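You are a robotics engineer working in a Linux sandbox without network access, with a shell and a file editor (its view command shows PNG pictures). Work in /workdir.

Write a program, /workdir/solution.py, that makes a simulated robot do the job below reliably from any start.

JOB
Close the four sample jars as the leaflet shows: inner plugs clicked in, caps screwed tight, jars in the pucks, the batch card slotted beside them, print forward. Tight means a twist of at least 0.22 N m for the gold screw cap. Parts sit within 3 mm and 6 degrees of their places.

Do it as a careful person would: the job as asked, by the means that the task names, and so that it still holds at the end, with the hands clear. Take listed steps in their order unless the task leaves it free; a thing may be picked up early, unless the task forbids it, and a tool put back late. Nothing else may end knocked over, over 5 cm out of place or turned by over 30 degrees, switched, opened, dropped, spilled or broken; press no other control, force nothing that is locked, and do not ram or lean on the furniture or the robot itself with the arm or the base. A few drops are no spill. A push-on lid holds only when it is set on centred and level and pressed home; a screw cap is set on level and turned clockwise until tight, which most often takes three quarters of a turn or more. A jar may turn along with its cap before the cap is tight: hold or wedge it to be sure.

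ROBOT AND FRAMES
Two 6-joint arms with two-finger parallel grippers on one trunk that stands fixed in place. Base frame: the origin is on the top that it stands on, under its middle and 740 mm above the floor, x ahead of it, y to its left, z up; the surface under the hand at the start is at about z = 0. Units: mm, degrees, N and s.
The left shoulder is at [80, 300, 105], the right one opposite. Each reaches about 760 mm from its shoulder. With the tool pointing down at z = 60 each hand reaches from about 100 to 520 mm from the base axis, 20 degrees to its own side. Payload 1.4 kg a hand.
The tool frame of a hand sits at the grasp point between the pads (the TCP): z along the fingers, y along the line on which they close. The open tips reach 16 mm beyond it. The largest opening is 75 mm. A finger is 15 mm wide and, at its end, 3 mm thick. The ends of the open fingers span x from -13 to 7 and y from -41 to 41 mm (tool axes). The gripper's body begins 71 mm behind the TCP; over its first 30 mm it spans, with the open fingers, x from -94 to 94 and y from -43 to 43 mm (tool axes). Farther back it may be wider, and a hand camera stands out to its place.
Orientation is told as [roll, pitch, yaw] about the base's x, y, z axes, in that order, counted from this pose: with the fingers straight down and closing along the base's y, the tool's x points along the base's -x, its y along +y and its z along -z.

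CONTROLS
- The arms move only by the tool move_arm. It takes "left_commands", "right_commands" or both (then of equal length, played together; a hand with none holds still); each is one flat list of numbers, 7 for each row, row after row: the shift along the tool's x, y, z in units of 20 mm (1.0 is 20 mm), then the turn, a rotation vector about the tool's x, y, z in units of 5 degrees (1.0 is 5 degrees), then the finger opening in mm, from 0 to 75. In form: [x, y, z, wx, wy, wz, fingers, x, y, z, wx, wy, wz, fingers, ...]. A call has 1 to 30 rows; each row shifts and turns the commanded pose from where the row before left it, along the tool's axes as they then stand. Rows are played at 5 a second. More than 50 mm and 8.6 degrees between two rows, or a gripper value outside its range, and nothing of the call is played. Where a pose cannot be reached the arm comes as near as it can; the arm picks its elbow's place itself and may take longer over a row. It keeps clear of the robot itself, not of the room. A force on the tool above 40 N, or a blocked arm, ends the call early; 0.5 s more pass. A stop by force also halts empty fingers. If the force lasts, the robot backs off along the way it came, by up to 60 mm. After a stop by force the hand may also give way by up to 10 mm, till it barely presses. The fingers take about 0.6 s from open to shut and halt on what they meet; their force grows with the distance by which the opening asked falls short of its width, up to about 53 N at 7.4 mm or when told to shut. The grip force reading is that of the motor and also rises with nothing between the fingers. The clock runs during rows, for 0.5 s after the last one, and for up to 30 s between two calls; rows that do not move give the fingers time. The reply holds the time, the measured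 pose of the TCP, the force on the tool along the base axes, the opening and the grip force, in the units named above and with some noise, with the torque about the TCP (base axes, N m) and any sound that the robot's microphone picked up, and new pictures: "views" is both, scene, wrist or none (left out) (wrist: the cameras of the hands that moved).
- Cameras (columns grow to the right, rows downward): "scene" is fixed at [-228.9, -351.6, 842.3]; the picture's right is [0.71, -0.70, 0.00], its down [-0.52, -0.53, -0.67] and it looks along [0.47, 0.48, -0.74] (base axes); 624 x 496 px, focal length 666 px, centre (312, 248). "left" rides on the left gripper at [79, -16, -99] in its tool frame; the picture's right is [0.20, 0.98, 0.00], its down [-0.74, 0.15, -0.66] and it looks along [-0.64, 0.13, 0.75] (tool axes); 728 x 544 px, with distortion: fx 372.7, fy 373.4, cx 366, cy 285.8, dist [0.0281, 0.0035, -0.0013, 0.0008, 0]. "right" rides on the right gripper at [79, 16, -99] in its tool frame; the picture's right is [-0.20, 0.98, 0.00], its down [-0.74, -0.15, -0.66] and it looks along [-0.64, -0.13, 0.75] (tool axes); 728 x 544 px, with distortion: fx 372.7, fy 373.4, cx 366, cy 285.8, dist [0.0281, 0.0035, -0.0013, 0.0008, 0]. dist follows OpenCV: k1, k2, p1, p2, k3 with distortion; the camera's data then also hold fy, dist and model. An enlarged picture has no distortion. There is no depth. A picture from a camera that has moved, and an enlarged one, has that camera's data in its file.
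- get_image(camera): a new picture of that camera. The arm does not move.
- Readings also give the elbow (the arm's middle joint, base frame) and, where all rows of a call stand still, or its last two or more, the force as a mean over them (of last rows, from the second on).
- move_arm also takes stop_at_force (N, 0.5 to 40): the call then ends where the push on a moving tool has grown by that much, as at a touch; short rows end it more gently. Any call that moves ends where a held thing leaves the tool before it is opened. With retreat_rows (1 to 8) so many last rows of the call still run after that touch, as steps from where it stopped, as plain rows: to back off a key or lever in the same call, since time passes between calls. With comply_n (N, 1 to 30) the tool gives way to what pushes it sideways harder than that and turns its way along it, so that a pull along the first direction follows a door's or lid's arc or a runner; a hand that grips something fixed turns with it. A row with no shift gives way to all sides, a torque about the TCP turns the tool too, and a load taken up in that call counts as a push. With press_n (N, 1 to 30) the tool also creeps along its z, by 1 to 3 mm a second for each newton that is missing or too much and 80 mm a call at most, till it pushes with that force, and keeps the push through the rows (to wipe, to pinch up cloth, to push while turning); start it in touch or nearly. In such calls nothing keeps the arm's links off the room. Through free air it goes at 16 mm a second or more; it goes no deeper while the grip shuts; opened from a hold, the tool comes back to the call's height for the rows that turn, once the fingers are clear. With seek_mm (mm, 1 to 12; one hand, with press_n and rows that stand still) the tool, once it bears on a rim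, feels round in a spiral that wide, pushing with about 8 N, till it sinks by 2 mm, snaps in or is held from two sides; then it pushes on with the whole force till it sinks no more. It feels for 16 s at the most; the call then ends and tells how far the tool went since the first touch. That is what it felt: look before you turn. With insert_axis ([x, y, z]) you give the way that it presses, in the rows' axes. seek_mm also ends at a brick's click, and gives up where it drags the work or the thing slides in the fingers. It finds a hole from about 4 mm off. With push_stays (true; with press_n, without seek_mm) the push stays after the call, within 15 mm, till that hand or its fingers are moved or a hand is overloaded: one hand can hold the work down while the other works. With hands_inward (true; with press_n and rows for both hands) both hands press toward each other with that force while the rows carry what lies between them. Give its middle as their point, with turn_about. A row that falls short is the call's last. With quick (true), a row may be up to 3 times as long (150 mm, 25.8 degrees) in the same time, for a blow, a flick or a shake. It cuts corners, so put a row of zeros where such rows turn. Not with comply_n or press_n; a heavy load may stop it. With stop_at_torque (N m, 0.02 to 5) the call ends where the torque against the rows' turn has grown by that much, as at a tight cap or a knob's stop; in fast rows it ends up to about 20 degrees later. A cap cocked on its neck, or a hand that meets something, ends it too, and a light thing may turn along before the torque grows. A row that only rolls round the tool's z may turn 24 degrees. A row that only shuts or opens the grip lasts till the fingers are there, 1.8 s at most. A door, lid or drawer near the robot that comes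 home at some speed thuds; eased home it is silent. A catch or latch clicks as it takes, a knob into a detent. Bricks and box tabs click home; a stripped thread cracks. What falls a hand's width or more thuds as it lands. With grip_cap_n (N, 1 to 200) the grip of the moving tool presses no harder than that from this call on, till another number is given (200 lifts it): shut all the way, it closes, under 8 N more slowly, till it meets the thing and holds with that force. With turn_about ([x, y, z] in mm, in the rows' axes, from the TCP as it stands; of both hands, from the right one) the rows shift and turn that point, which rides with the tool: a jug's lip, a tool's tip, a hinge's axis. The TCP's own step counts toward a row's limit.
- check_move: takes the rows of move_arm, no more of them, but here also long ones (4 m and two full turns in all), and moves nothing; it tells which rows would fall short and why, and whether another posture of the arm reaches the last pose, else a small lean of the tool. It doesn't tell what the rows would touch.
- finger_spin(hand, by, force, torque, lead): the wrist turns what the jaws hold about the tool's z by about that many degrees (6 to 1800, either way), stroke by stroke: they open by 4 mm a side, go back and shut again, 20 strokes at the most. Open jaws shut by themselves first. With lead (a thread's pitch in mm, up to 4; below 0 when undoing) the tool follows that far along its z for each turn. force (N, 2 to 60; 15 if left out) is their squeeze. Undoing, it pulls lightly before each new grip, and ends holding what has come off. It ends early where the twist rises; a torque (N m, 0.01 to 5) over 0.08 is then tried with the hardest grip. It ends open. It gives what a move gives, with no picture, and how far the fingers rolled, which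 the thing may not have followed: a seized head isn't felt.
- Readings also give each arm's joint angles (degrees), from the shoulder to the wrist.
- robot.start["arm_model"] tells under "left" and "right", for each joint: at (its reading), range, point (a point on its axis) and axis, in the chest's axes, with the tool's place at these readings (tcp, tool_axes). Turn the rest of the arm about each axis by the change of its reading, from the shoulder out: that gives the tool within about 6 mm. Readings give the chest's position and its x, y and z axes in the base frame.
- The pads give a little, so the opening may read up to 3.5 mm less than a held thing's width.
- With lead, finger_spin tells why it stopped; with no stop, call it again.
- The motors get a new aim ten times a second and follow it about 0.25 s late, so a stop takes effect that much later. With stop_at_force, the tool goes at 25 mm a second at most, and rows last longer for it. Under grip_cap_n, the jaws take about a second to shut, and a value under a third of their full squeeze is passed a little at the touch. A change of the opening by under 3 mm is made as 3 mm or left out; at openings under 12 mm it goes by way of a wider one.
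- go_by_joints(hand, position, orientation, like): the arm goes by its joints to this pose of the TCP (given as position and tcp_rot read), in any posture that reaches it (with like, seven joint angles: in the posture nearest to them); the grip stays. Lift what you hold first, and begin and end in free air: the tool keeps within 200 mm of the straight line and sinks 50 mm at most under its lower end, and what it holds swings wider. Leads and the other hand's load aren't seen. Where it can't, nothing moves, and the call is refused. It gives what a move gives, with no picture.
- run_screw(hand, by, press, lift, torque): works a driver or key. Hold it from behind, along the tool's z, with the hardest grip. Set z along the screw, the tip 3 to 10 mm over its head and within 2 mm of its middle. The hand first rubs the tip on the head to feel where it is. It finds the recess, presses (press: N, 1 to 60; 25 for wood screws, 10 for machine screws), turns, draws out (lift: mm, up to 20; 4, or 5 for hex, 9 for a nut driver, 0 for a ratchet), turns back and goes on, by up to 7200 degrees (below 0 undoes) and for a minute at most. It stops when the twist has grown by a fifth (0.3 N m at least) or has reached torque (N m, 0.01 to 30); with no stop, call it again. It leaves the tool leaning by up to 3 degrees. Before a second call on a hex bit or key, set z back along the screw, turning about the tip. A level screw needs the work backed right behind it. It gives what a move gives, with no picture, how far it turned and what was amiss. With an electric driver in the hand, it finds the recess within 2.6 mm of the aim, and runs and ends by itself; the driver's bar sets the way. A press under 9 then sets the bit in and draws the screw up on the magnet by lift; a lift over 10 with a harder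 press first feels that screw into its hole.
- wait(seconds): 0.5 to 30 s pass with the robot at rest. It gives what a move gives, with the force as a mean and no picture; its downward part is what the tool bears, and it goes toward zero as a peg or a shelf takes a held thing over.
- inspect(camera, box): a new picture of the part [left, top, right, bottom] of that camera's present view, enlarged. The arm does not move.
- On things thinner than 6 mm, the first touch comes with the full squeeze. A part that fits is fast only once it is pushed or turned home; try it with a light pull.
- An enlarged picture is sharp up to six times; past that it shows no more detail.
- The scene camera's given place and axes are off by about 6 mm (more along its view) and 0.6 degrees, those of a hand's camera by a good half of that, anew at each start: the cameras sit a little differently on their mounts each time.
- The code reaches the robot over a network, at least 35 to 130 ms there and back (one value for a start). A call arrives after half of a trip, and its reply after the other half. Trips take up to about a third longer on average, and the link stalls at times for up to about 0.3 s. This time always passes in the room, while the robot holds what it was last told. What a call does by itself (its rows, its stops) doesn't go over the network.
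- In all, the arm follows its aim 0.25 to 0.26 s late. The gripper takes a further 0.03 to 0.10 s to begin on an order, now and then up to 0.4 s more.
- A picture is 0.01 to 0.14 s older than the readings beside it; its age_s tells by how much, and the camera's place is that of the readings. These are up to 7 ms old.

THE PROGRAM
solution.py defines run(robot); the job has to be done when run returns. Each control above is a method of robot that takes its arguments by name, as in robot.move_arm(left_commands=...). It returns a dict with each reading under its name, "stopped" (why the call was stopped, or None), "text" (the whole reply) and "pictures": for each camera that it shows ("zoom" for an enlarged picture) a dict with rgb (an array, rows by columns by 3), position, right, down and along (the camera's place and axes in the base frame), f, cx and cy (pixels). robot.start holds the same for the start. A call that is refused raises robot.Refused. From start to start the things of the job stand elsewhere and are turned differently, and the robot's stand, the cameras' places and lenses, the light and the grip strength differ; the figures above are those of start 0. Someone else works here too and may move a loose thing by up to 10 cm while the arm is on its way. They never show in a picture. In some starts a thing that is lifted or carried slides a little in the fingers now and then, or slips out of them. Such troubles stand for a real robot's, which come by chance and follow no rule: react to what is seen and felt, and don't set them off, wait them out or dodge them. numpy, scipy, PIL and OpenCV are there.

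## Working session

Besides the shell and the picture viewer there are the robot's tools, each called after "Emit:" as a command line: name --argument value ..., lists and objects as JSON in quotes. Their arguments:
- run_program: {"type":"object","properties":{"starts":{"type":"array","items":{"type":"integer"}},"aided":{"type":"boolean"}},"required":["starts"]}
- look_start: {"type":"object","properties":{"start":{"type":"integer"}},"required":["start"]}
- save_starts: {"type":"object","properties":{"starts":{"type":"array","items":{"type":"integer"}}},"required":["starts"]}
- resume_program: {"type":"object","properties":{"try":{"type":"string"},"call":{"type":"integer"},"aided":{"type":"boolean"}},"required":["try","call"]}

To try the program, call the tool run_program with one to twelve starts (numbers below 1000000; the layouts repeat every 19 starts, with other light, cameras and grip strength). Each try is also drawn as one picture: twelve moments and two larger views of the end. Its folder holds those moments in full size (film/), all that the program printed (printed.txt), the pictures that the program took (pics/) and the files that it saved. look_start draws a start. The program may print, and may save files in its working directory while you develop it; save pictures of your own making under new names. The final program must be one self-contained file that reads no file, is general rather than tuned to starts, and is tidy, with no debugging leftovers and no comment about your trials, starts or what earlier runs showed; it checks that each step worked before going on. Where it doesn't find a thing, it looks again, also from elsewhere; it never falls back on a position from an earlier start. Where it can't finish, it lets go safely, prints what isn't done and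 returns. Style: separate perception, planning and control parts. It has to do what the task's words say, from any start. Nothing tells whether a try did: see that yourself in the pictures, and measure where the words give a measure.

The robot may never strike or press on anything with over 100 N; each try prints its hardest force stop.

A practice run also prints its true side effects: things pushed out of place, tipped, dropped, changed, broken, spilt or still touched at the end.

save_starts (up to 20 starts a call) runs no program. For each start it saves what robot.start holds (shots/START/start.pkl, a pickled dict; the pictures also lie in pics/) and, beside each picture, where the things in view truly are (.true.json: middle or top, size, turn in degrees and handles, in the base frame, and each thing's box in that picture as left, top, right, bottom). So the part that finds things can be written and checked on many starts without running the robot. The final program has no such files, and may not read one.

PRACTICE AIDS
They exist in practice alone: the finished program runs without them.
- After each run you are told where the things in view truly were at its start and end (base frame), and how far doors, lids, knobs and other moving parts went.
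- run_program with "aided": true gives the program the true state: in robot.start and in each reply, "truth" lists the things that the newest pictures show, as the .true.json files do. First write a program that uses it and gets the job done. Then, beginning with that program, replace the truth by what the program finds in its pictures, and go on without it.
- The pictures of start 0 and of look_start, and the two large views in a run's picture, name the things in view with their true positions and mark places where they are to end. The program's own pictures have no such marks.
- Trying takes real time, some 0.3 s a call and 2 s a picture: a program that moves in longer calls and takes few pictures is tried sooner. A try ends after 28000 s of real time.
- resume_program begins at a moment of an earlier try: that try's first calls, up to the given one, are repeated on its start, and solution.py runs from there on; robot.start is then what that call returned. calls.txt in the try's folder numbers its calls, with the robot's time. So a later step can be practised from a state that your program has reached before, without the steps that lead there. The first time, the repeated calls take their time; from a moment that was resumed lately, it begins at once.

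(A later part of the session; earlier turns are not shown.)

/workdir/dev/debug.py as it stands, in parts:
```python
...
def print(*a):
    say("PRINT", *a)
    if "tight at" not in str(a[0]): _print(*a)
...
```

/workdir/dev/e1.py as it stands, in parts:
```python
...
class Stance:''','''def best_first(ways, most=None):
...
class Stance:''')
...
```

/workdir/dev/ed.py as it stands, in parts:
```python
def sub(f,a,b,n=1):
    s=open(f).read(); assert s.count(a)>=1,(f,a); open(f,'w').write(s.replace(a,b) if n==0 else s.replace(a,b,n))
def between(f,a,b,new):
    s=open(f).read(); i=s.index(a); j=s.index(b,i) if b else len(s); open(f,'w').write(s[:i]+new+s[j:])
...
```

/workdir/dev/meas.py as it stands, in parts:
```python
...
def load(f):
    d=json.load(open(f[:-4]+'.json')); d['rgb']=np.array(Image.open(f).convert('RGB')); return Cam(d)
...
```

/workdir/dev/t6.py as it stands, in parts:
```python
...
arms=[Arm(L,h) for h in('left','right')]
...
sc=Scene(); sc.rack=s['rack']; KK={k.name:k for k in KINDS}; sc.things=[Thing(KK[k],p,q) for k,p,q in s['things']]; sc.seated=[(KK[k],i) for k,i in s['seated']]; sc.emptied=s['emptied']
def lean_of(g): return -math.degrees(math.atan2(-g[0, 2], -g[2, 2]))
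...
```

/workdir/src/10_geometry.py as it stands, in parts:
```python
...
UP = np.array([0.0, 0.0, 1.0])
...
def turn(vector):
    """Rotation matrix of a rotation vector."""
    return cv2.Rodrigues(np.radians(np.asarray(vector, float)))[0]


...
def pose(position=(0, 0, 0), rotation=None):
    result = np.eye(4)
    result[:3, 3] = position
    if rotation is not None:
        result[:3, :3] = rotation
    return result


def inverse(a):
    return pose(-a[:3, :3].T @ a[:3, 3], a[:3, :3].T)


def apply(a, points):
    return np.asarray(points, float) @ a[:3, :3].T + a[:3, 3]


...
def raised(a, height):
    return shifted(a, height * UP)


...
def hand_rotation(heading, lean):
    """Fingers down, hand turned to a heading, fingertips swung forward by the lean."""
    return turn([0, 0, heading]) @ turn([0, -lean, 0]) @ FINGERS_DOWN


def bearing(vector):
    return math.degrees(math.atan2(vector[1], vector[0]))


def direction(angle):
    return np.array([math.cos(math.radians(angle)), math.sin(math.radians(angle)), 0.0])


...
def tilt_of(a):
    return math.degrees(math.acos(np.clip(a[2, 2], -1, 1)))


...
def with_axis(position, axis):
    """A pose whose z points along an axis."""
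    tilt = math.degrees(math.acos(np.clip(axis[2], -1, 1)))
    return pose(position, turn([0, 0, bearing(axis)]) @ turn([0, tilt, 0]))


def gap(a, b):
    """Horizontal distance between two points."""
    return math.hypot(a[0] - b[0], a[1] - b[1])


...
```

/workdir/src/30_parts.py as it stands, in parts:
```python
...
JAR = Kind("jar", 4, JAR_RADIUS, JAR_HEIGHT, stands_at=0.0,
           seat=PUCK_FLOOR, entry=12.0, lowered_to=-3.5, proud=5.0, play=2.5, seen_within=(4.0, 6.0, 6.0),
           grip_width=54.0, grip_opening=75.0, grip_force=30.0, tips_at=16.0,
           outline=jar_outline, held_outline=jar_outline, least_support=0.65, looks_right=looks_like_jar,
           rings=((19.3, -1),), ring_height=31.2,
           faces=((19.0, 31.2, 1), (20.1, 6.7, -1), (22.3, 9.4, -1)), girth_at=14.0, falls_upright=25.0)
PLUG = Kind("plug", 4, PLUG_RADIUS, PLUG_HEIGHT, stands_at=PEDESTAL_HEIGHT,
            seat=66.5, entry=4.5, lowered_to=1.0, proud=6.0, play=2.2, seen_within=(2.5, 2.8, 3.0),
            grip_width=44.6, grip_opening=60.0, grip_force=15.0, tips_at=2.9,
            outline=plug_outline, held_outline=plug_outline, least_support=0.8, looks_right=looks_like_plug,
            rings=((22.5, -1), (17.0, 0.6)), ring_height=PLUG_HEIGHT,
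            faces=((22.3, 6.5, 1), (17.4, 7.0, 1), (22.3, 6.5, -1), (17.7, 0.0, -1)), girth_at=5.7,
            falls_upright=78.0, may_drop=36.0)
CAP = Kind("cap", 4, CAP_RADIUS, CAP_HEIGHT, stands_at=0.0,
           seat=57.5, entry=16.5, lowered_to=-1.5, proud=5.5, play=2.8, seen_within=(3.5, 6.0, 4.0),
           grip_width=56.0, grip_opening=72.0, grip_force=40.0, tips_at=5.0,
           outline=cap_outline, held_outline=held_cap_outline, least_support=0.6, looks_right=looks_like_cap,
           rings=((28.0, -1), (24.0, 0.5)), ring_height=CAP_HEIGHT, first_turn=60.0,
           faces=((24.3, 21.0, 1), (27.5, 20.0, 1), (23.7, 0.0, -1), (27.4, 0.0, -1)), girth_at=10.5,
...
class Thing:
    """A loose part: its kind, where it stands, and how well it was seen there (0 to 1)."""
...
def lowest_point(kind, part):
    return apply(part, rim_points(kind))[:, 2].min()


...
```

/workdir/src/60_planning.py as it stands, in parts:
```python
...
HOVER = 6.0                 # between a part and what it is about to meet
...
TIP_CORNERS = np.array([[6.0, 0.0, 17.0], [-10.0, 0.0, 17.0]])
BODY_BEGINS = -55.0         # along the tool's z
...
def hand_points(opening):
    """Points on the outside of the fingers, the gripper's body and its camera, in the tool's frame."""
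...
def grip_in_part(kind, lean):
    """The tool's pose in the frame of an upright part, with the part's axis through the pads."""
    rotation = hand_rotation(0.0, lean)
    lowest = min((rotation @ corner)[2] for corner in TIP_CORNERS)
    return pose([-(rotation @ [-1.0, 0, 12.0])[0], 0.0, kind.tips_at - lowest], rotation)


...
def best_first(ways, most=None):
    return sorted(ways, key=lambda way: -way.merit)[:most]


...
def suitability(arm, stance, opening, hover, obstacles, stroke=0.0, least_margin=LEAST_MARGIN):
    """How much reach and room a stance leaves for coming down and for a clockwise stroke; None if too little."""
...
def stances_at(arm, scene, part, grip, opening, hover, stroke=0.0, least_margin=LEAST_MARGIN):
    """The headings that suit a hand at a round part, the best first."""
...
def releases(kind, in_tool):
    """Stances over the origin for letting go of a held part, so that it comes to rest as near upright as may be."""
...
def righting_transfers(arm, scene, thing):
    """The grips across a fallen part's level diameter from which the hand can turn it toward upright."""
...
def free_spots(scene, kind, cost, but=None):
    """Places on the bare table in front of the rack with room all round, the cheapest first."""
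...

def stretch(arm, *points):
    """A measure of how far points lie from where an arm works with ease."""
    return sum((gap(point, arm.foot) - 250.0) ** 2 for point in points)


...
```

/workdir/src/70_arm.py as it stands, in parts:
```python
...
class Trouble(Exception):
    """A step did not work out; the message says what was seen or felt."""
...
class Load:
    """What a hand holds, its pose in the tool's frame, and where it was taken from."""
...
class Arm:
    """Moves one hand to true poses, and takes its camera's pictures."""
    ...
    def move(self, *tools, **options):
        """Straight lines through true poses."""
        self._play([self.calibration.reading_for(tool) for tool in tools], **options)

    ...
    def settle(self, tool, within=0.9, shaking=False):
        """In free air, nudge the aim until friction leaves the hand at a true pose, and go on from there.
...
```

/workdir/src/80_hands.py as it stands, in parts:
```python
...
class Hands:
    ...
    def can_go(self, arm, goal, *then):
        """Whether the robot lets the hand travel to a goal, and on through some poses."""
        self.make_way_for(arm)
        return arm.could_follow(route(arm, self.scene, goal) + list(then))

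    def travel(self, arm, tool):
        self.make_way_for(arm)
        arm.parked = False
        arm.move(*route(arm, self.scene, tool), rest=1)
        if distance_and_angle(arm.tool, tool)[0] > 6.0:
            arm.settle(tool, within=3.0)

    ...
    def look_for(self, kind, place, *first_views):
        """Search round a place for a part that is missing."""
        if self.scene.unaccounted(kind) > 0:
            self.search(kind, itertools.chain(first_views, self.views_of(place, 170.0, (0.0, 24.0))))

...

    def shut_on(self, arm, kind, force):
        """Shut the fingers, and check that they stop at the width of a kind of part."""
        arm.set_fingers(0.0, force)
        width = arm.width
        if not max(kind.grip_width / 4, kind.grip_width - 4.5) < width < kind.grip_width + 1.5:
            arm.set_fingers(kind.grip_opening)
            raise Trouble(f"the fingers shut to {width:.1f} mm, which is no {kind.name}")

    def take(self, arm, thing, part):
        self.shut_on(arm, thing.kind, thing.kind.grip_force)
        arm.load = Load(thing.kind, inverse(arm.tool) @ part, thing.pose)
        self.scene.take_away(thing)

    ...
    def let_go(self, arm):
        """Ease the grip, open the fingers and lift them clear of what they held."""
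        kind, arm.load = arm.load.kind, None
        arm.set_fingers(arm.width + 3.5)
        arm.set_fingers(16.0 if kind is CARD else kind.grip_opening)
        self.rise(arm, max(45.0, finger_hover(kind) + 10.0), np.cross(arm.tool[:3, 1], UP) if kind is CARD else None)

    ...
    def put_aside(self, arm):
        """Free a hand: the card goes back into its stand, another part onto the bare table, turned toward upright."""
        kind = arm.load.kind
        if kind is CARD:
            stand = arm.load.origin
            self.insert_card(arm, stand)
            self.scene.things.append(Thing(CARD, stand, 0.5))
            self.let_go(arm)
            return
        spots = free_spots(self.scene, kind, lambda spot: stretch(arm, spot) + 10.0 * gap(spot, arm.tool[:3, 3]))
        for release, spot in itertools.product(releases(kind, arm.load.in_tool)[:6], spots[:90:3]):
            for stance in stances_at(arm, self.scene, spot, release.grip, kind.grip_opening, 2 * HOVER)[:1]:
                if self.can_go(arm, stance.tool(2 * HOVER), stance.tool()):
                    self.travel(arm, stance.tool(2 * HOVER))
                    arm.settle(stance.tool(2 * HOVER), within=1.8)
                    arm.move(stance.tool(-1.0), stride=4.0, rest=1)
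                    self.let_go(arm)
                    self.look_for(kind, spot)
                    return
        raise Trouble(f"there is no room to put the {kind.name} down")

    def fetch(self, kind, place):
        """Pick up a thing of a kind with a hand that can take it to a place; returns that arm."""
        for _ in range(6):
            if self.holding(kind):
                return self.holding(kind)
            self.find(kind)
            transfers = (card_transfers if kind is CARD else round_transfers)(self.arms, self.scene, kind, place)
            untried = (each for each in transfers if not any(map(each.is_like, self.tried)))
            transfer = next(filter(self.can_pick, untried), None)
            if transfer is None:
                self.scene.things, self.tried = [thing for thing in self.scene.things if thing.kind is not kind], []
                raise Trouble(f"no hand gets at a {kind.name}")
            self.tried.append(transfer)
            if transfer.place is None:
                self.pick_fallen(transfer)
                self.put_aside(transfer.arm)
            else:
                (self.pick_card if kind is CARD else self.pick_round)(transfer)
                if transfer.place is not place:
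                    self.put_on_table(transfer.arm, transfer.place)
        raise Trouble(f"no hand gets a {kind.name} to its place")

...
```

```bash
cd /workdir; cat src/90_job.py; cat dev/t6.py; cat dev/x_drop.py
```

```text
# =============================================================================
# The job, in the leaflet's order
# =============================================================================

TIGHT = 0.22                # N m
SLANT = 30.0                # degrees by which a push from the upright wedges a jar in its puck


class Job:
    """Jars into the pucks, plugs, caps, card. Each step checks its result and may be tried again."""

    TRIES = 6
    PLUG_FORCES = (34, 38)
    RUNNING_FORCES = (14, 14, 14)
    TIGHTENING_FORCES = (36, 36, 38, 38, 38)

    def __init__(self, robot):
        self.hands = Hands(robot)
        self.scene, self.link = self.hands.scene, self.hands.link
        self.clicked = set()    # the pucks whose plugs were heard to click in
        self.undone = []

    def do(self):
        self.hands.calibrate()
        self.hands.survey()
        pucks = range(len(PUCKS))
        for what, step in (("jar", self.set_jar), ("plug", self.fit_plug), ("cap", self.screw_cap)):
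            pucks = [index for index in pucks if self.attempt(f"the {what} of puck {index + 1}", step, index)]
        self.attempt("the batch card", self.slot_card)

    def attempt(self, what, step, *arguments):
        for _ in range(self.TRIES):
            try:
                step(*arguments)
                return True
            except Trouble as trouble:
                reason = trouble
                print(f"{what}: {reason}")
            with contextlib.suppress(Trouble):
                self.hands.recover()
        self.undone.append(f"{what} ({reason})")
        return False

    def finish(self):
        """Leave the hands empty and clear, and tell what is not done."""
        for arm in self.hands.arms:
            with contextlib.suppress(Trouble):
                if arm.load:
                    self.hands.put_aside(arm)
            with contextlib.suppress(Trouble):
                self.hands.park(arm)
        for what in self.undone:
            print(f"Not done: {what}")

    # ---- checking a place in the rack

    def find_at_seat(self, arm, kind, index):
        """The pose of the part at a place in the rack; if it looks amiss, it is looked at from other sides."""
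        views = itertools.chain([self.hands.look(arm)], self.hands.views_of(self.scene.seat(kind, index), 130.0))
        amiss = []
        for view in views:
            part = self.scene.measure_seated(view, kind, index)
            if part is not None and self.scene.lies_well(part, kind, index):
                return part
            amiss += [] if part is None else [part]
            if len(amiss) == (1 if kind is PLUG else 2):
                break
        if not amiss:
            self.scene.seated.remove((kind, index))
            self.hands.look_for(kind, levelled(self.scene.seat(kind, index), 0.0))
            raise Trouble(f"the {kind.name} is not to be seen at its place")
        return amiss[-1]

    def check_seated(self, arm, kind, index):
        """A part that does not lie well counts as loose again, and is the next to be picked up."""
        part = self.find_at_seat(arm, kind, index)
        if not self.scene.lies_well(part, kind, index):
            self.scene.seated.remove((kind, index))
            self.scene.things.append(Thing(kind, part, 1.0))
            raise Trouble(f"the {kind.name} does not lie well at its place")

    def stand_over(self, kind, index, grips, strokes=(0.0,), least_margin=LEAST_MARGIN):
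        """Bring the nearer hand over a part in the rack; returns the arm, its stance and the stroke it has room for."""
        seat = self.scene.seat(kind, index)
        arm, opening = self.hands.nearest(seat), kind.grip_opening
        for stroke, grip in itertools.product(strokes, grips):
            for stance in stances_at(arm, self.scene, seat, grip, opening, finger_hover(kind), stroke, least_margin):
                arm.opening = opening
                self.hands.travel(arm, leaned_into_reach(arm, stance.tool(45.0))[0])
                return arm, stance, stroke
        raise Trouble(f"no hand gets at the {kind.name}")

    # ---- jars

    def set_jar(self, index):
        seat = self.scene.seat(JAR, index)
        arm = self.hands.nearest(seat)
        if (JAR, index) not in self.scene.seated:
            arm = self.hands.fetch(JAR, seat)
            self.hands.set_down_round(arm, seat)
            self.scene.seated.append((JAR, index))
            self.hands.let_go(arm)
        self.check_seated(arm, JAR, index)

    # ---- plugs

    def fit_plug(self, index):
        if (PLUG, index) not in self.scene.seated:
            seat = self.scene.seat(PLUG, index)
            arm = self.hands.fetch(PLUG, seat)
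            self.link.heard()
            self.hands.set_down_round(arm, seat)
            self.scene.seated.append((PLUG, index))
            self.hands.let_go(arm)
        grips = [fingertip_on(PLUG_HEIGHT * UP, hand_rotation(0.0, lean)) for lean in (12, 19, 26, 33)]
        for _ in range(4):
            arm, stance, _ = self.stand_over(PLUG, index, grips, least_margin=3 * LEAST_MARGIN)
            plug = self.find_at_seat(arm, PLUG, index)
            if self.scene.lies_well(plug, PLUG, index):
                return self.press_plug(arm, stance, index)
            self.straighten_plug(arm, stance, plug)
        raise Trouble("the plug does not lie level in the jar's mouth")

    def fingertip_over(self, arm, stance, point):
        """Shut the fingers and hold their tip just over a point; returns the pose in which it touches."""
        touching = fingertip_on(point, stance.tool()[:3, :3])
        if distance_and_angle(arm.tool, touching)[1] > 10.0:
            self.hands.travel(arm, leaned_into_reach(arm, raised(touching, 40.0))[0])
        arm.set_fingers(0.0, 10.0)
        arm.move(raised(touching, HOVER + 3.0), stride=15.0)
        arm.settle(raised(touching, HOVER + 3.0), within=1.3)
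        return touching

    def straighten_plug(self, arm, stance, plug):
        """Press the raised side of a crooked plug down on the jar's rim, and draw the plug into the mouth."""
        offset = (plug[:3, 3] - stance.part[:3, 3]) * [1, 1, 0]
        raised_side = direction(bearing(offset - 17.0 * plug[:3, 2]))
        point = stance.part[:3, 3] + offset + 15.0 * raised_side + (PLUG.entry + PLUG_HEIGHT) * UP
        flat = self.fingertip_over(arm, stance, point)
        centred = shifted(flat, -offset - 1.5 * raised_side - 3.5 * UP)
        arm.push([flat], -2.0 * UP, stride=3.0, rest=1)
        arm.push([centred], -2.0 * UP - 1.5 * raised_side, stride=1.5, rest=1)
        arm.move(raised(centred, 3 * HOVER), stride=6.0)

    def press_plug(self, arm, stance, index):
        """Press firmly on the plug's middle with the shut fingers, and harder if it does not click in."""
        touching = self.fingertip_over(arm, stance, apply(stance.part, PLUG_HEIGHT * UP))
        arm.move(touching, stride=4.0, rest=1)
        for force in self.PLUG_FORCES:
            try:
                arm.push([touching], -force * UP, stride=5.0, rest=1)
            finally:
                if self.link.heard("snap", "click"):
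                    self.clicked.add(index)
            if index in self.clicked:
                break
        arm.move(touching, raised(touching, 2 * HOVER), stride=12.0)
        if index not in self.clicked:
            raise Trouble("the plug did not click in")

    # ---- caps

    def screw_cap(self, index):
        if (CAP, index) not in self.scene.seated:
            seat = self.scene.seat(CAP, index)
            arm = self.hands.fetch(CAP, seat)
            stance = self.hands.set_down_round(arm, seat)
            self.scene.seated.append((CAP, index))
            self.turn_cap(arm, stance, CAP.first_turn, -7.0 * UP)
            self.hands.let_go(arm)
        self.tighten_cap(index)

    def turn_cap(self, arm, stance, stroke, force):
        """One clockwise stroke under a push."""
        arm.push([stance.tool()], force, stride=8.0)
        arm.push([stance.tool(0.0, angle) for angle in np.linspace(0.0, stroke, math.ceil(stroke / 6.0))[1:]], force)
        arm.move(stance.tool(0.0, stroke), stride=12.0)

    def feel_twist(self, arm, stance, angles, force, enough=math.inf):
        """Turn clockwise step by step under a push; returns the mean twist felt over the last steps."""
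        twists, last = [], angles[0]
        arm.push([stance.tool(0.0, last)], force, stride=8.0)
        for angle in angles[1:]:
            arm.push([stance.tool(0.0, (last + angle) / 2), stance.tool(0.0, angle)], force)
            twists.append(arm.twist_about(stance.part[:3, 3]))
            last = angle
            if len(twists) > 5 and np.mean(twists[-5:]) > enough:
                break
        arm.move(stance.tool(0.0, last), stride=12.0)
        return np.mean(twists[-5:])

    def regrip(self, arm, stance):
        """Take the open fingers back to the beginning of a stroke, and shut them on the cap."""
        arm.set_fingers(CAP.grip_opening)
        turned = wrapped(bearing(stance.tool()[:3, 1]) - bearing(arm.tool[:3, 1]))
        arm.move(*(stance.tool(0.0, angle) for angle in np.linspace(turned, 0.0, 2 + int(abs(turned) / 7.5))[1:]))
        arm.settle(stance.tool(), within=1.3)
        self.hands.shut_on(arm, CAP, 200.0)

    def tighten_cap(self, index):
        """Screw the cap down, stroke by stroke; a slanting push holds the jar against the wall of its puck."""
        grips = [grip_in_part(CAP, lean) for lean in (30, 24)]
        arm, stance, stroke = self.stand_over(CAP, index, grips, (104.0, 80.0, 56.0))
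        self.check_seated(arm, CAP, index)
        outward = direction(bearing(stance.part[:3, 3] - arm.foot))
        slanting = math.sin(math.radians(SLANT)) * outward - math.cos(math.radians(SLANT)) * UP
        angles, hover = np.arange(0.0, stroke + 1.0, 8.0), finger_hover(CAP)
        self.hands.travel(arm, stance.tool(hover))
        arm.settle(stance.tool(hover), within=1.8)
        self.hands.lower_round(arm, [stance.tool()])
        friction, twist = self.feel_twist(arm, stance, angles[:8], 0.0 * UP), 0.0
        self.link.heard()
        for force in self.RUNNING_FORCES:
            self.regrip(arm, stance)
            self.turn_cap(arm, stance, stroke, force * slanting)
        for force in self.TIGHTENING_FORCES:
            if twist < TIGHT + 0.07:
                self.regrip(arm, stance)
                felt = self.feel_twist(arm, stance, angles, force * slanting, friction + TIGHT + 0.07)
                twist = max(twist, felt - friction)
        arm.set_fingers(CAP.grip_opening)
        self.hands.rise(arm, 45.0)
        self.check_seated(arm, CAP, index)
        if self.link.heard("crack"):
            self.undone.append(f"the thread of cap {index + 1}, which cracked")
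        elif twist < TIGHT + 0.02:
            raise Trouble(f"the cap took a twist of only {twist:.2f} N m")
        print(f"cap {index + 1} is tight at {twist:.2f} N m")

    # ---- the card

    def slot_card(self):
        slot = self.scene.seat(CARD, 0)
        arm = self.hands.nearest(slot)
        if (CARD, 0) not in self.scene.seated:
            arm = self.hands.fetch(CARD, slot)
            self.hands.insert_card(arm, slot)
            self.scene.seated.append((CARD, 0))
            self.hands.let_go(arm)
        arm.opening = WIDEST
        self.hands.travel(arm, viewpoint(arm, slot[:3, 3] + 40.0 * UP, 110.0, least_lean=15.0))
        self.check_seated(arm, CARD, 0)


def run(robot):
    job = Job(robot)
    try:
        job.do()
    except Trouble as trouble:
        job.undone.append(f"the job ({trouble})")
    job.finish()
# planning of rightings, offline
from rv import *
R=Run('050_start100'); snaps=pickle.load(open(R.dir+'log.pkl','rb'))[3]; s=snaps[sorted(snaps)[5]][1]
class L: latest=dict(R.start,pictures={h:loadpic(R.dir+f'pics/000_{h}.png') for h in('left','right')})
arms=[Arm(L,h) for h in('left','right')]
for arm,a in zip(arms,s['arms']): arm.calibration.state=a['state']
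sc=Scene(); sc.rack=s['rack']; KK={k.name:k for k in KINDS}; sc.things=[Thing(KK[k],p,q) for k,p,q in s['things']]; sc.seated=[(KK[k],i) for k,i in s['seated']]; sc.emptied=s['emptied']
def lean_of(g): return -math.degrees(math.atan2(-g[0, 2], -g[2, 2]))
for kind in (PLUG,CAP,JAR):
  for tilt,az in((180,0),(168,40),(90,0),(90,90),(90,45),(25,0),(25,90),(40,180),(0.5,0)):
    if kind is PLUG and tilt==90: continue
    p=pose([300,300,0],turn([0,0,az])@turn([0,tilt,0])); p=raised(p,-lowest_point(kind,p))
    t0=time.time(); T=best_first([w for a in arms for w in righting_transfers(a,sc,Thing(kind,p,1))],6); t1=time.time()-t0
    if not T: print(kind.name,tilt,az,'none'); continue
    w=T[0]; in_tool=inverse(w.stance.tool())@p; rel=releases(kind,in_tool); r=rel[0]
    spots=free_spots(sc,kind,lambda spot: stretch(w.arm,spot)+10*gap(spot,p[:3,3])); t0=time.time()
    got=next(((k,sp,st) for k,rr in enumerate(rel[:6]) for sp in spots[:90:3] for st in stances_at(w.arm,sc,sp,rr.grip,kind.grip_opening,12)[:1]),None)
    print(kind.name,tilt,az,f'n{len(T)} {t1:.1f}s merit {w.merit:.1f} {w.arm.side} lean {lean_of(w.stance.grip):.0f} head {bearing(w.stance.part[:3,0]):.0f} -> lean {lean_of(r.grip):.0f} tilt {tilt_of(r.grip@in_tool):.0f} drop {lowest_point(kind,r.grip@in_tool):.0f}',got and (got[0],got[1][:2,3],round(bearing(got[2].part[:3,0]))),f'{time.time()-t0:.1f}s')


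# ---- dev only: let go of each part once, somewhere on its way, and see whether the program copes
import random as _random
_rng = _random.Random(); _drop = dict(left=None, armed=False, seeded=False)
DROP_KINDS = ("jar", "plug", "cap")
def _arm_drop(j, what, *a):
    if not _drop["seeded"]:
        _rng.seed(str(j.link.robot.start["left_position"]) + "a"); _drop["seeded"] = True
    _drop["armed"] = any(k in what for k in DROP_KINDS) and _rng.random() < (0.4 if "jar" in what else 0.8); _drop["left"] = None
wrap(Job, "attempt", before=_arm_drop)
def _taken(r, h, arm, *a):
    if _drop["armed"]: _drop["left"] = _rng.randint(3, 20); _drop["armed"] = False
wrap(Hands, "take", _taken)
wrap(Hands, "lower_into", before=lambda *a: _drop.update(left=None))
_send0 = Arm._send
def _send(self, control, rows, **o):
    if control != "move_arm" or not self.load or _drop["left"] is None: return _send0(self, control, rows, **o)
    if _drop["left"] >= len(rows):
        _drop["left"] -= len(rows); return _send0(self, control, rows, **o)
    k, kind = _drop["left"], self.load.kind; _drop["left"] = None
    rows = [list(r) for r in rows[:k + 3]]
    for r in rows[k:]: r[6] = min(75.0, kind.grip_width + 14.0)
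    if len(rows) - k < 3: rows += [[0] * 6 + [rows[-1][6]]] * 2
    reply = _send0(self, control, rows, **o); self.opening = rows[-1][6]
    self.link.call("wait", seconds=2.0)
    self.link.call("get_image", camera="scene"); T = TRUTH["t"]
    self.link.call("get_image", camera=self.side); T = T + [t for t in TRUTH["t"] if t["centre"] not in [u["centre"] for u in T]]
    sc = _drop["scene"]
    known = [t.position for t in sc.things] + [sc.seat(*e)[:3, 3] for e in sc.seated if e[0] is kind]
    T = [t for t in T if t["name"].endswith(kind.name) and all(gap(t["centre"], p) > 18 for p in known)]
    say("DROP", kind.name, "row", k, "held", self.held[:3, 3], "->", [(t["centre"], t["foot_top_z"], t["tilt"], "rack" if sc.on_rack(np.array(t["centre"])) else "") for t in T])
    return dict(reply, stopped="the held thing left the tool")
Arm._send = _send
wrap(Hands, "calibrate", before=lambda h: _drop.update(scene=h.scene))
Job.tighten_cap = lambda self, index: self.check_seated(self.hands.nearest(self.scene.seat(CAP, index)), CAP, index)
Job.TRIES = 4
_views0 = Hands.views_of_table
Hands.views_of_table = lambda self: itertools.islice(_views0(self), 20)
def print(*a): say("PRINT", *a)
Job.slot_card = lambda self: None
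```

```bash
cd /workdir/dev; time python3 t6.py; cat debug.py | head -120
```

```text
plug 180 0 none
plug 168 40 none
plug 25 0 n6 0.1s merit 12.1 left lean 0 head 0 -> lean 21 tilt 4 drop 0 (0, array([310., 300.]), 0) 0.0s
plug 25 90 n6 0.3s merit 13.7 left lean -12 head 90 -> lean 12 tilt 1 drop -0 (0, array([310., 300.]), 0) 0.0s
plug 40 180 n6 0.1s merit 10.9 left lean 18 head 0 -> lean -21 tilt 1 drop 0 (0, array([310., 300.]), -90) 0.0s
plug 0.5 0 n6 1.6s merit 13.8 left lean 12 head 0 -> lean 12 tilt 0 drop -0 (0, array([310., 300.]), 0) 0.0s
cap 180 0 n6 1.5s merit -80.0 left lean -36 head -140 -> lean 51 tilt 93 drop 0 (0, array([310., 300.]), 15) 0.0s
cap 168 40 n3 0.2s merit -85.4 left lean 42 head 40 -> lean -48 tilt 102 drop 2 (0, array([310., 300.]), -90) 0.0s
cap 90 0 n6 0.1s merit -2.2 left lean -6 head 0 -> lean 51 tilt 33 drop 3 (0, array([310., 300.]), 15) 0.0s
cap 90 90 n6 0.3s merit 8.7 left lean -36 head 90 -> lean 45 tilt 9 drop 0 (0, array([310., 300.]), 15) 0.0s
cap 90 45 n6 0.2s merit -76.0 left lean 12 head 45 -> lean 12 tilt 90 drop 0 (0, array([310., 300.]), 0) 0.0s
cap 25 0 n6 0.1s merit 12.7 left lean 0 head 0 -> lean 24 tilt 1 drop 0 (0, array([310., 300.]), 0) 0.0s
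cap 25 90 n6 0.3s merit 13.7 left lean -12 head 90 -> lean 12 tilt 1 drop -0 (0, array([310., 300.]), 0) 0.0s
cap 40 180 n6 0.1s merit 11.1 left lean 18 head 0 -> lean -21 tilt 1 drop 0 (0, array([310., 300.]), -90) 0.0s
cap 0.5 0 n6 1.5s merit 13.8 left lean 12 head 0 -> lean 12 tilt 0 drop 0 (0, array([310., 300.]), 0) 0.0s
jar 180 0 n6 1.9s merit -78.9 left lean -42 head -140 -> lean 48 tilt 90 drop 0 (0, array([310., 300.]), 15) 0.0s
jar 168 40 n6 0.2s merit -80.2 left lean -48 head -140 -> lean 51 tilt 93 drop 0 (0, array([310., 300.]), 15) 0.0s
jar 90 0 n6 0.1s merit -76.0 left lean 12 head 0 -> lean 12 tilt 90 drop -0 (0, array([310., 300.]), 0) 0.0s
jar 90 90 n6 0.3s merit 8.7 left lean -36 head 90 -> lean 45 tilt 9 drop -0 (0, array([310., 300.]), 15) 0.0s
jar 90 45 n6 0.2s merit -76.0 left lean 12 head 45 -> lean 12 tilt 90 drop 0 (0, array([310., 300.]), 0) 0.0s
jar 25 0 n6 0.1s merit 12.7 left lean 0 head 0 -> lean 24 tilt 1 drop 0 (0, array([310., 300.]), 0) 0.0s
jar 25 90 n6 0.3s merit 13.7 left lean -12 head 90 -> lean 12 tilt 1 drop -0 (0, array([310., 300.]), 0) 0.0s
jar 40 180 n6 0.1s merit 11.0 left lean 18 head 0 -> lean -21 tilt 1 drop -0 (0, array([310., 300.]), -90) 0.0s
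jar 0.5 0 n6 1.7s merit 13.8 left lean 12 head 0 -> lean 12 tilt 0 drop -0 (0, array([310., 300.]), 0) 0.0s


# ---- dev only: tracing by wrapping
import pickle, time as _time, functools, traceback
np.set_printoptions(precision=1, suppress=True, linewidth=200)
_out = open("dev.txt", "w"); _L = [None]; _calls = [0]; _t0 = _time.time(); TRUTH = {}
_print = print
def say(*a):
    _print(f"[{_L[0].latest['t']:.0f} #{_calls[0]}]" if _L[0] else "", *a, file=_out); _out.flush()
def print(*a):
    say("PRINT", *a)
    if "tight at" not in str(a[0]): _print(*a)
def extra(L):
    keep = [l for l in L["text"].splitlines() if not l.startswith(("t:", "left_", "right_", "chest", "truth", "left joints allow", "right joints allow", "stops so far", "picture"))]
    return " / ".join(keep)[:300]
LOG = []
_call = Link.call
def _logged(self, control, **a):
    _L[0] = self; r = _call(self, control, **a); _calls[0] += 1
    if r.get("truth"): TRUTH["t"] = r["truth"]
    if control == "move_arm" and extra(r): say("   *", extra(r))
    LOG.append((control, a, {k: v for k, v in r.items() if k != "pictures" and (k != "truth" or control == "get_image")})); return r
Link.call = _logged
def tr(kind, at, within=45):
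    T = [t for t in TRUTH.get("t", []) if t["name"].endswith(kind.name) and gap(t["centre"], at) < within]
    return " ".join(f"T{[round(x) for x in t['centre'][:2]]}z{t['foot_top_z']}t{t['tilt']}y{t['yaw']:.0f}" for t in T)
_n = [0]; VIEWS = []
def wrap(cls, name, after=None, before=None):
    get = (lambda n: globals()[n]) if cls is None else (lambda n: getattr(cls, n))
    f = get(name)
    @functools.wraps(f)
    def g(*a, **k):
        if before: before(*a, **k)
        r = f(*a, **k)
        if after: after(r, *a, **k)
        return r
    if cls is None: globals()[name] = g
    else: setattr(cls, name, g)
_last = {}
def _fit(r, view, outline_for, *a, **k):
    _last["dz"] = (view.pose @ r.in_camera)[2, 3] - a[0][2, 3]
    _last["fit"] = r; _last["outline"] = outline_for
wrap(HandView, "measure", _fit); wrap(HandView, "measure_held", _fit)
def overlay(view, tag):
    fit = _last["fit"]; im = cv2.resize(view.rgb, None, fx=1.5, fy=1.5, interpolation=cv2.INTER_CUBIC)
    o = _last["outline"](inverse(fit.in_camera)[:3, 3]); pix = view.pixels(apply(fit.in_camera, o.points))
    for u, v in (pix[view.shows(pix)] + .5) * 1.5 - .5:
        cv2.circle(im, (int(u * 16), int(v * 16)), 10, (255, 0, 0), -1, cv2.LINE_AA, 4)
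    cv2.imwrite(f"o{_calls[0]:04d}_{tag}.jpg", im[..., ::-1])
def sup(): return f"{_last['fit'].support:.2f}/{_last['fit'].count}"
def _look(view, arm):
    _last["view"] = view
    VIEWS.append((_calls[0], arm.side, view.reading, arm.tool_in_camera, arm.width, arm.calibration.state.copy(), arm.calibration.covariance.copy(), None if arm.load is None else (arm.load.kind.name, arm.load.in_tool)))
wrap(Arm, "look", _look)
def things(scene): return " ".join(f"{t.kind.name}({t.position[0]:.0f},{t.position[1]:.0f},{t.position[2]:.0f})" for t in sorted(scene.things, key=lambda t: t.kind.name))
wrap(Scene, "acquire", lambda r, s, v: say("acquire", r, None if s.rack is None else s.rack[:2, 3], v.calibration.state[:6]))
wrap(Scene, "locate", lambda r, *a, **k: _last.update(rack=("R" if _last["fit"].good(.6, 70) or _last["fit"].good(.7, 35) else "r") + sup()))
wrap(Scene, "take_in", lambda r, s, v: say(" take_in", _last.get("rack"), [s.unaccounted(k) for k in KINDS]))
wrap(Hands, "survey", lambda r, h: say("things", things(h.scene)))
wrap(Hands, "search", lambda r, h, kind, v: say("searched", kind.name, "missing", h.scene.unaccounted(kind), " ".join(f"{t.middle.round()}t{tilt_of(t.pose):.0f}" for t in h.scene.of_kind(kind)), [i for k, i in h.scene.seated if k is kind]))
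wrap(Scene, "strangers", lambda r, s, v, kind: say(" strangers", [f"{t.middle.round()}t{tilt_of(t.pose):.0f}q{t.quality:.2f}{'S' * t.stands} {tr(kind, t.middle, 25)}" for t in r]))
wrap(Scene, "confirm_fallen", lambda r, s, v, t: (say("  confirm_fallen", r, sup(), t.middle, f"t{tilt_of(t.pose):.0f}", tr(t.kind, t.middle, 25)), overlay(v, "fallen")))
wrap(Hands, "let_go", before=lambda h, arm: say("  let go", f"tilt {tilt_of(arm.held):.0f} low {lowest_point(arm.load.kind, arm.held):.1f} at {arm.held[:2, 3]} hand tilt {180 - tilt_of(arm.tool):.0f}", arm.value("force")) if not h.scene.on_rack(arm.held[:3, 3]) else 0)
wrap(Scene, "confirm", lambda r, s, v, t: (say("  confirm", t.kind.name, r, sup(), _last["rack"], t.position, "moved", t.position - _last["was"], f"dz {_last['dz']:.1f}", tr(t.kind, t.position)), overlay(v, "confirm") if not r or t.kind is CARD else 0), before=lambda s, v, t: _last.update(was=t.position.copy()))
wrap(Scene, "measure_seated", lambda r, s, v, k, i: (say("  seated", k.name, sup(), _last["rack"], None if r is None else twist_between(s.seat(k, i), r), tr(k, s.seat(k, i)[:3, 3])), overlay(v, "seated_" + k.name)))
def _held(r, view, outline, in_tool, slack):
    _last["held"] = f"{sup()} {twist_between(in_tool, view.in_tool(r))}"
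    if r.support < 0.7 or slack[0] < 1: overlay(view, "held")
wrap(HandView, "measure_held", _held)
wrap(Hands, "watch_load", lambda r, h, arm: say("  held", _last["held"], _last["rack"], "w", arm.width, "at", apply(arm.held, [0, 0, arm.load.kind.height / 2]), f"t{tilt_of(arm.held):.0f}", tr(arm.load.kind, arm.held[:3, 3], 20)))
def lean_of(g): return -math.degrees(math.atan2(-g[0, 2], -g[2, 2])) if abs(g[1, 2]) < 1e-3 else math.degrees(math.acos(-g[2, 2]))
def _plan(ok, h, r):
    say("PLAN" if ok else "REFUSED", f"{r.arm.side} {r.thing.kind.name} {r.thing.position} -> {None if r.place is None else r.place[:3, 3]} merit {r.merit:.1f} lean {lean_of(r.stance.grip):.0f} grip {r.stance.grip[:3, 3]} heading {wrapped(bearing(-r.stance.tool()[:3, 0]) - bearing(r.thing.position - r.arm.foot)):.0f}", "" if ok else LOG[-1][2]["text"][:200])
wrap(Hands, "can_pick", _plan)
wrap(Hands, "take", lambda r, h, arm, t, part: say("  tips at", round(min(apply(arm.tool, TIP_CORNERS)[:, 2]) - part[2, 3], 1)))
wrap(Hands, "shut_on", lambda r, h, arm, *a: say("  grip w", arm.width, arm.value("finger_force")))
wrap(Hands, "set_down_round", lambda r, h, arm, *a, **k: say("  down", twist_between(r.part, arm.tool @ arm.load.in_tool), arm.value("force")))
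wrap(Hands, "insert_card", lambda r, j, arm, slot: say("  down", twist_between(slot, arm.tool @ arm.load.in_tool), arm.value("force")))
wrap(Job, "turn_cap", lambda r, j, arm, st, stroke, force, *a: say(f"  turn {stroke:.0f} F{np.linalg.norm(force):.0f}"))
wrap(Job, "feel_twist", lambda r, j, arm, st, angles, force, *a: say(f"  feel F{np.linalg.norm(force):.0f} twist {r:.2f}"))
wrap(Hands, "wiggle_down", before=lambda *a: say("  WIGGLE"))
wrap(Job, "straighten_plug", before=lambda *a: say("  STRAIGHTEN"))
wrap(Job, "stand_over", lambda r, j, kind, *a, **k: say("  stand_over", kind.name, r[0].side, f"lean {lean_of(r[1].grip):.0f} stroke {r[2]} merit {r[1].merit:.1f}"))
wrap(Link, "heard", lambda r, l, *a: say("  snap at", l.latest["left_force"], l.latest["right_force"]) if r else 0)
SNAPS = {}
def snapshot(j):
    sc = j.scene
    return copy.deepcopy(dict(
        arms=[dict(state=a.calibration.state, covariance=a.calibration.covariance, angles=a.calibration.angles, aim=a.aim, opening=a.opening, parked=a.parked, tool_in_camera=a.tool_in_camera,
                   load=a.load and (a.load.kind.name, a.load.in_tool, a.load.origin)) for a in j.hands.arms],
        rack=sc.rack, things=[(t.kind.name, t.pose, t.quality) for t in sc.things], seated=[(k.name, i) for k, i in sc.seated], emptied=sc.emptied,
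        latest={k: v for k, v in j.link.latest.items() if k not in ("pictures", "truth")}))
def _attempt(j, what, *a):
    say("==", what, f"real {_time.time() - _t0:.0f}"); SNAPS[_calls[0]] = (what, snapshot(j))
wrap(Job, "attempt", before=_attempt)
wrap(Hands, "recover", before=lambda h: say("  RECOVER"))
_run = run
def run(robot):
    try: _run(robot)
    except Exception: say(traceback.format_exc()); raise
    finally:
        say("END real", round(_time.time() - _t0)); pickle.dump((dict(robot.start, pictures=None), LOG, VIEWS, SNAPS), open("log.pkl", "wb"))
real	0m14.087s
user	0m14.153s
sys	0m0.076s
```

```bash
cd /workdir/dev; cat > t7.py <<'EOF'
exec(open('t6.py').read().split("for kind in (PLUG")[0])
kind=PLUG
p=pose([300,300,0],turn([0,180,0])); p=raised(p,-lowest_point(kind,p)); thing=Thing(kind,p,1)
arm=arms[0]
girth = apply(thing.pose, kind.girth_at * UP)
tips = max(girth[2] - 5.0, lowest_point(kind, thing.pose) - 0.5); print(girth,tips)
obstacles=sc.obstacles(but=thing.position) - [0.0, 0.0, 4.0, 4.0]
for lean in range(-48,49,3):
    ok=[]
    for heading in range(0,360,20):
        upright = pose([girth[0], girth[1], tips - kind.tips_at], turn([0, 0, heading]))
        stance = Stance(0.0, upright, grip_in_part(kind, lean))
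        m=suitability(arm, stance, kind.grip_opening, 2 * kind.radius, obstacles)
        if m is not None: ok.append(heading)
    print(lean,ok)
for pick in (-36,42):
    upright = pose([girth[0], girth[1], tips - kind.tips_at]); st=Stance(0.0, upright, grip_in_part(kind, pick)); in_tool=inverse(st.tool())@p
    points=hand_points(60)
    for lean in range(-90,91,6):
        tool = pose(rotation=hand_rotation(0.0, lean))
        part, body = tool @ in_tool, apply(tool, points[points[:, 2] <= BODY_BEGINS])
        table = min(lowest_point(kind, part), apply(tool, TIP_CORNERS)[:, 2].min(), body[:, 2].min() - 7.0)
        if tilt_of(part)<100: print(pick,lean,'tilt %.0f drop %.0f'%(tilt_of(part),lowest_point(kind, part) - table))
EOF
python3 t7.py
```

```text
[300.  300.    1.3] -0.5
-48 []
-45 []
-42 []
-39 []
-36 [120, 220, 240, 260, 280]
-33 [120, 220, 240, 260, 280]
-30 [80, 100, 120, 140, 220, 240, 260, 280]
-27 [80, 100, 120, 140, 220, 240, 260, 280]
-24 [80, 100, 120, 140, 240, 260, 280]
-21 [80, 100, 120, 240, 260, 280]
-18 [80, 100, 120, 240, 260, 280]
-15 [80, 100, 120, 240, 260, 280]
-12 [60, 80, 100, 120, 240, 260, 280, 320]
-9 [60, 80, 100, 120, 240, 260, 280, 320]
-6 [20, 60, 80, 100, 120, 240, 260, 280, 320]
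-3 [0, 20, 60, 80, 100, 120, 240, 260, 280, 320]
0 [0, 20, 40, 60, 80, 100, 120, 240, 260, 280, 300, 320, 340]
3 [0, 20, 40, 60, 80, 100, 120, 240, 260, 280, 300, 320, 340]
6 [0, 20, 40, 60, 80, 100, 120, 260, 280, 300, 320, 340]
9 [0, 20, 40, 60, 80, 100, 260, 280, 300, 320, 340]
12 [0, 20, 40, 60, 80, 100, 260, 280, 300, 320, 340]
15 [0, 20, 40, 60, 80, 100, 260, 280, 300, 320, 340]
18 [0, 20, 40, 60, 80, 100, 260, 280, 300, 320, 340]
21 [0, 20, 40, 60, 80, 100, 260, 280, 300, 320, 340]
24 [0, 20, 40, 60, 80, 100, 260, 280, 300, 320, 340]
27 [0, 20, 40, 60, 80, 100, 260, 280, 300, 320, 340]
30 [0, 20, 40, 60, 80, 100, 280, 300, 320, 340]
33 [20, 40, 60, 80, 280, 300, 320, 340]
36 [20, 40, 60, 80, 280, 300, 320, 340]
39 [20, 40, 60, 80, 300, 320, 340]
42 [20, 40, 60, 80, 340]
45 []
48 []
-36 48 tilt 96 drop 0
-36 54 tilt 90 drop 13
-36 60 tilt 84 drop 28
-36 66 tilt 78 drop 42
-36 72 tilt 72 drop 57
-36 78 tilt 66 drop 70
-36 84 tilt 60 drop 83
-36 90 tilt 54 drop 96
42 -90 tilt 48 drop 84
42 -84 tilt 54 drop 75
42 -78 tilt 60 drop 65
42 -72 tilt 66 drop 54
42 -66 tilt 72 drop 44
42 -60 tilt 78 drop 32
42 -54 tilt 84 drop 21
42 -48 tilt 90 drop 9
42 -42 tilt 96 drop 0
```

```bash
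cd /workdir/dev; cat > e1.py <<'EOF'
from ed import *
sub(K,"falls_upright=78.0, may_drop=36.0","falls_upright=79.0, may_drop=45.0")
sub(P,'''def stretch(arm, *points):''','''def stances_for_putting_down(arm, scene):
    """Ways to put the held part on the bare table. One that has to lie on its side gets its top turned toward the arm."""
    kind, in_tool = arm.load.kind, arm.load.in_tool
    spots = free_spots(scene, kind, lambda spot: stretch(arm, spot) + 10.0 * gap(spot, arm.tool[:3, 3]))
    for release, spot in itertools.product(releases(kind, in_tool)[:6], spots[:90:3]):
        stances = stances_at(arm, scene, spot, release.grip, kind.grip_opening, 2 * HOVER)
        if tilt_of(release.grip @ in_tool) >= kind.falls_upright:
            stances.sort(key=lambda stance: (stance.tool() @ in_tool)[:3, 2] @ (spot[:3, 3] - arm.foot))
        yield from stances[:1]


def stretch(arm, *points):''')
between(H,"        spots = free_spots(self.scene, kind, lambda spot: stretch(arm, spot) + 10.0","    def fetch(",'''        for stance in stances_for_putting_down(arm, self.scene):
            if self.can_go(arm, stance.tool(2 * HOVER), stance.tool()):
                self.travel(arm, stance.tool(2 * HOVER))
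                arm.settle(stance.tool(2 * HOVER), within=1.8)
                arm.move(stance.tool(-1.0), stride=4.0, rest=1)
                self.let_go(arm)
                self.look_for(kind, stance.part)
                return
        raise Trouble(f"there is no room to put the {kind.name} down")

''')
sub(H,'''    def shut_on(self, arm, kind, force):
        """Shut the fingers, and check that they stop at the width of a kind of part."""''','''    def shut_on(self, arm, kind, force, narrower=4.5):
        """Shut the fingers, and check that they stop at the width of a kind of part."""''')
sub(H,"kind.grip_width - 4.5) < width","kind.grip_width - narrower) < width")
sub(H,"self.shut_on(arm, thing.kind, thing.kind.grip_force)","self.shut_on(arm, thing.kind, thing.kind.grip_force, 4.5 if thing.stands else 13.0)")
EOF
cat ed.py; python3 e1.py; grep -n "def fetch" -B16 ../src/80_hands.py
```

```text
def sub(f,a,b,n=1):
    s=open(f).read(); assert s.count(a)>=1,(f,a); open(f,'w').write(s.replace(a,b) if n==0 else s.replace(a,b,n))
def between(f,a,b,new):
    s=open(f).read(); i=s.index(a); j=s.index(b,i) if b else len(s); open(f,'w').write(s[:i]+new+s[j:])
G,V,K,C,S,P,A,H,J=[f'/workdir/src/{n}.py' for n in '10_geometry 20_vision 30_parts 40_calibration 50_scene 60_planning 70_arm 80_hands 90_job'.split()]
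D='/workdir/dev/debug.py'
291-        if kind is CARD:
292-            stand = arm.load.origin
293-            self.insert_card(arm, stand)
294-            self.scene.things.append(Thing(CARD, stand, 0.5))
295-            self.let_go(arm)
296-            return
297-        for stance in stances_for_putting_down(arm, self.scene):
298-            if self.can_go(arm, stance.tool(2 * HOVER), stance.tool()):
299-                self.travel(arm, stance.tool(2 * HOVER))
300-                arm.settle(stance.tool(2 * HOVER), within=1.8)
301-                arm.move(stance.tool(-1.0), stride=4.0, rest=1)
302-                self.let_go(arm)
303-                self.look_for(kind, stance.part)
304-                return
305-        raise Trouble(f"there is no room to put the {kind.name} down")
306-
307:    def fetch(self, kind, place):
```

```bash
cd /workdir/dev; cat > t7.py <<'EOF'
exec(open('t6.py').read().split("for kind in (PLUG")[0])
for xy in ((300,300),(370,100),(180,120),(480,-100),(250,-420)):
 for kind in (PLUG,CAP,JAR):
  for tilt,az in((180,0),(168,40),(168,130),(90,0),(90,90),(90,45),(90,180)):
    if kind is PLUG and tilt==90: continue
    p=pose([*xy,0],turn([0,0,az])@turn([0,tilt,0])); out=[]
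    for step in range(4):
        p=raised(p,-lowest_point(kind,p))
        T=best_first([w for a in arms for w in righting_transfers(a,sc,Thing(kind,p,1))],6)
        if not T: out.append('NONE'); break
        w=T[0]; w.arm.load=Load(kind,inverse(w.stance.tool())@p,p); w.arm.link.latest=dict(w.arm.link.latest)
        Arm.tool=property(lambda s,t=w.stance.tool():t)
        st=next(stances_for_putting_down(w.arm,sc),None)
        if st is None: out.append('NOPUT'); break
        q=st.tool()@w.arm.load.in_tool
        out.append(f'{w.arm.side[0]} {lean_of(w.stance.grip):.0f}>{lean_of(st.grip):.0f} t{tilt_of(q):.0f} az{bearing(q[:3,2]):.0f} d{lowest_point(kind,q):.0f}')
        if tilt_of(q)<kind.falls_upright: break
        p=with_axis(q[:3,3],direction(bearing(q[:3,2])))
    print(xy,kind.name,tilt,az,' | '.join(out))
EOF
time python3 t7.py
```

```text
(300, 300) plug 180 0 l 42>-60 t78 az90 d32
(300, 300) plug 168 40 NONE
(300, 300) plug 168 130 l 36>-54 t78 az90 d20
(300, 300) cap 180 0 l -36>51 t93 az75 d0 | l -6>51 t33 az20 d3
(300, 300) cap 168 40 l 42>-48 t102 az90 d2 | l -24>48 t18 az20 d0
(300, 300) cap 168 130 l -30>48 t90 az75 d0 | l -6>51 t33 az20 d3
(300, 300) cap 90 0 l -6>51 t33 az15 d3
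(300, 300) cap 90 90 l -36>45 t9 az20 d0
(300, 300) cap 90 45 l 12>12 t90 az-90 d0 | l -42>45 t3 az10 d-0
(300, 300) cap 90 180 l 18>-42 t30 az90 d0
(300, 300) jar 180 0 l -42>48 t90 az75 d0 | l 12>12 t90 az-85 d0 | l -42>45 t3 az15 d-0
(300, 300) jar 168 40 l -48>51 t93 az75 d0 | l 12>12 t90 az-85 d0 | l -42>45 t3 az15 d-0
(300, 300) jar 168 130 l -36>42 t90 az-90 d-0 | l -42>45 t3 az10 d-0
(300, 300) jar 90 0 l 12>12 t90 az-90 d-0 | l -42>45 t3 az10 d-0
(300, 300) jar 90 90 l -36>45 t9 az20 d-0
(300, 300) jar 90 45 l 12>12 t90 az-90 d0 | l -42>45 t3 az10 d-0
(300, 300) jar 90 180 l 24>-42 t24 az90 d0
(370, 100) plug 180 0 l 42>-60 t78 az-124 d32
(370, 100) plug 168 40 l 24>-66 t78 az-124 d42
(370, 100) plug 168 130 NONE
(370, 100) cap 180 0 l -36>51 t93 az41 d0 | l -24>48 t18 az-19 d0
(370, 100) cap 168 40 l 18>-48 t102 az-124 d1 | l -36>45 t9 az-25 d0
(370, 100) cap 168 130 NONE
(370, 100) cap 90 0 NONE
(370, 100) cap 90 90 l 24>-42 t24 az-124 d0
(370, 100) cap 90 45 l 24>-42 t24 az-124 d0
(370, 100) cap 90 180 l 42>-39 t9 az87 d0
(370, 100) jar 180 0 l -42>48 t90 az-109 d0 | l -36>45 t9 az-25 d-0
(370, 100) jar 168 40 l -42>51 t99 az-109 d0 | l -36>45 t9 az-25 d0
(370, 100) jar 168 130 NONE
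(370, 100) jar 90 0 NONE
(370, 100) jar 90 90 NONE
(370, 100) jar 90 45 l 30>-42 t18 az62 d0
(370, 100) jar 90 180 l 42>-39 t9 az107 d0
(180, 120) plug 180 0 l 42>-60 t78 az-130 d32
(180, 120) plug 168 40 l 42>-48 t78 az-145 d8
(180, 120) plug 168 130 l 24>-66 t78 az-130 d42
(180, 120) cap 180 0 l -36>51 t93 az-115 d0 | l -36>45 t9 az-25 d-0
(180, 120) cap 168 40 l -36>42 t90 az-130 d0 | l -36>45 t9 az-25 d0
(180, 120) cap 168 130 l 18>-48 t102 az-160 d1 | l 48>-39 t3 az-175 d1
(180, 120) cap 90 0 l -24>48 t18 az-25 d0
(180, 120) cap 90 90 l -42>45 t3 az-25 d-0
(180, 120) cap 90 45 l -42>45 t3 az-25 d-0
(180, 120) cap 90 180 l -42>45 t3 az-25 d-0
(180, 120) jar 180 0 l -42>48 t90 az-115 d0 | l -36>45 t9 az-25 d-0
(180, 120) jar 168 40 l -48>30 t90 az-130 d0 | l -30>48 t12 az-25 d-0
(180, 120) jar 168 130 r 48>-45 t99 az144 d0 | r 48>-39 t3 az144 d-0
(180, 120) jar 90 0 l -24>48 t18 az-25 d0
(180, 120) jar 90 90 l -42>45 t3 az-25 d-0
(180, 120) jar 90 45 l -42>45 t3 az-25 d-0
(180, 120) jar 90 180 l -42>45 t3 az-25 d-0
(480, -100) plug 180 0 r 42>-60 t78 az114 d32
(480, -100) plug 168 40 NONE
(480, -100) plug 168 130 NONE
(480, -100) cap 180 0 r -36>51 t93 az99 d0 | r -30>45 t15 az9 d0
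(480, -100) cap 168 40 r 42>-48 t102 az129 d2 | r -36>45 t9 az9 d0
(480, -100) cap 168 130 NONE
(480, -100) cap 90 0 NONE
(480, -100) cap 90 90 l 42>-39 t9 az-175 d-0
(480, -100) cap 90 45 r 42>42 t90 az114 d0 | r -36>45 t9 az9 d-0
(480, -100) cap 90 180 r 42>-39 t9 az144 d0
(480, -100) jar 180 0 r -42>48 t90 az114 d-0 | r -30>48 t12 az9 d-0
(480, -100) jar 168 40 r 48>-45 t99 az144 d0 | r 48>-39 t3 az144 d-0
(480, -100) jar 168 130 r -42>36 t90 az-66 d-0 | r -42>45 t3 az4 d-0
(480, -100) jar 90 0 NONE
(480, -100) jar 90 90 l 48>-39 t3 az-175 d0
(480, -100) jar 90 45 r 36>36 t90 az-66 d0 | r -42>45 t3 az4 d-0
(480, -100) jar 90 180 r 42>-39 t9 az144 d0
(250, -420) plug 180 0 r 42>-60 t78 az66 d32
(250, -420) plug 168 40 r -36>54 t78 az-39 d12
(250, -420) plug 168 130 r 42>-48 t78 az81 d8
(250, -420) cap 180 0 r -36>51 t93 az-99 d-0 | r -36>45 t9 az-39 d0
(250, -420) cap 168 40 r -36>42 t90 az66 d-0 | r -42>45 t3 az-34 d-0
(250, -420) cap 168 130 r 42>-36 t90 az-159 d0 | r -42>45 t3 az-39 d0
(250, -420) cap 90 0 r -18>48 t24 az-39 d0
(250, -420) cap 90 90 r -42>45 t3 az-39 d-0
(250, -420) cap 90 45 r -42>45 t3 az-39 d-0
(250, -420) cap 90 180 r -42>45 t3 az-39 d-0
(250, -420) jar 180 0 r -42>48 t90 az51 d0 | r -30>48 t12 az-34 d0
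(250, -420) jar 168 40 r -30>48 t90 az51 d0 | r -30>48 t12 az-34 d-0
(250, -420) jar 168 130 r 36>-42 t90 az96 d0 | r -42>45 t3 az-34 d-0
(250, -420) jar 90 0 r -18>48 t24 az-39 d0
(250, -420) jar 90 90 r -42>45 t3 az-39 d-0
(250, -420) jar 90 45 r -42>45 t3 az-39 d-0
(250, -420) jar 90 180 r -42>45 t3 az-39 d-0
real	0m51.411s
user	0m51.484s
sys	0m0.084s
```

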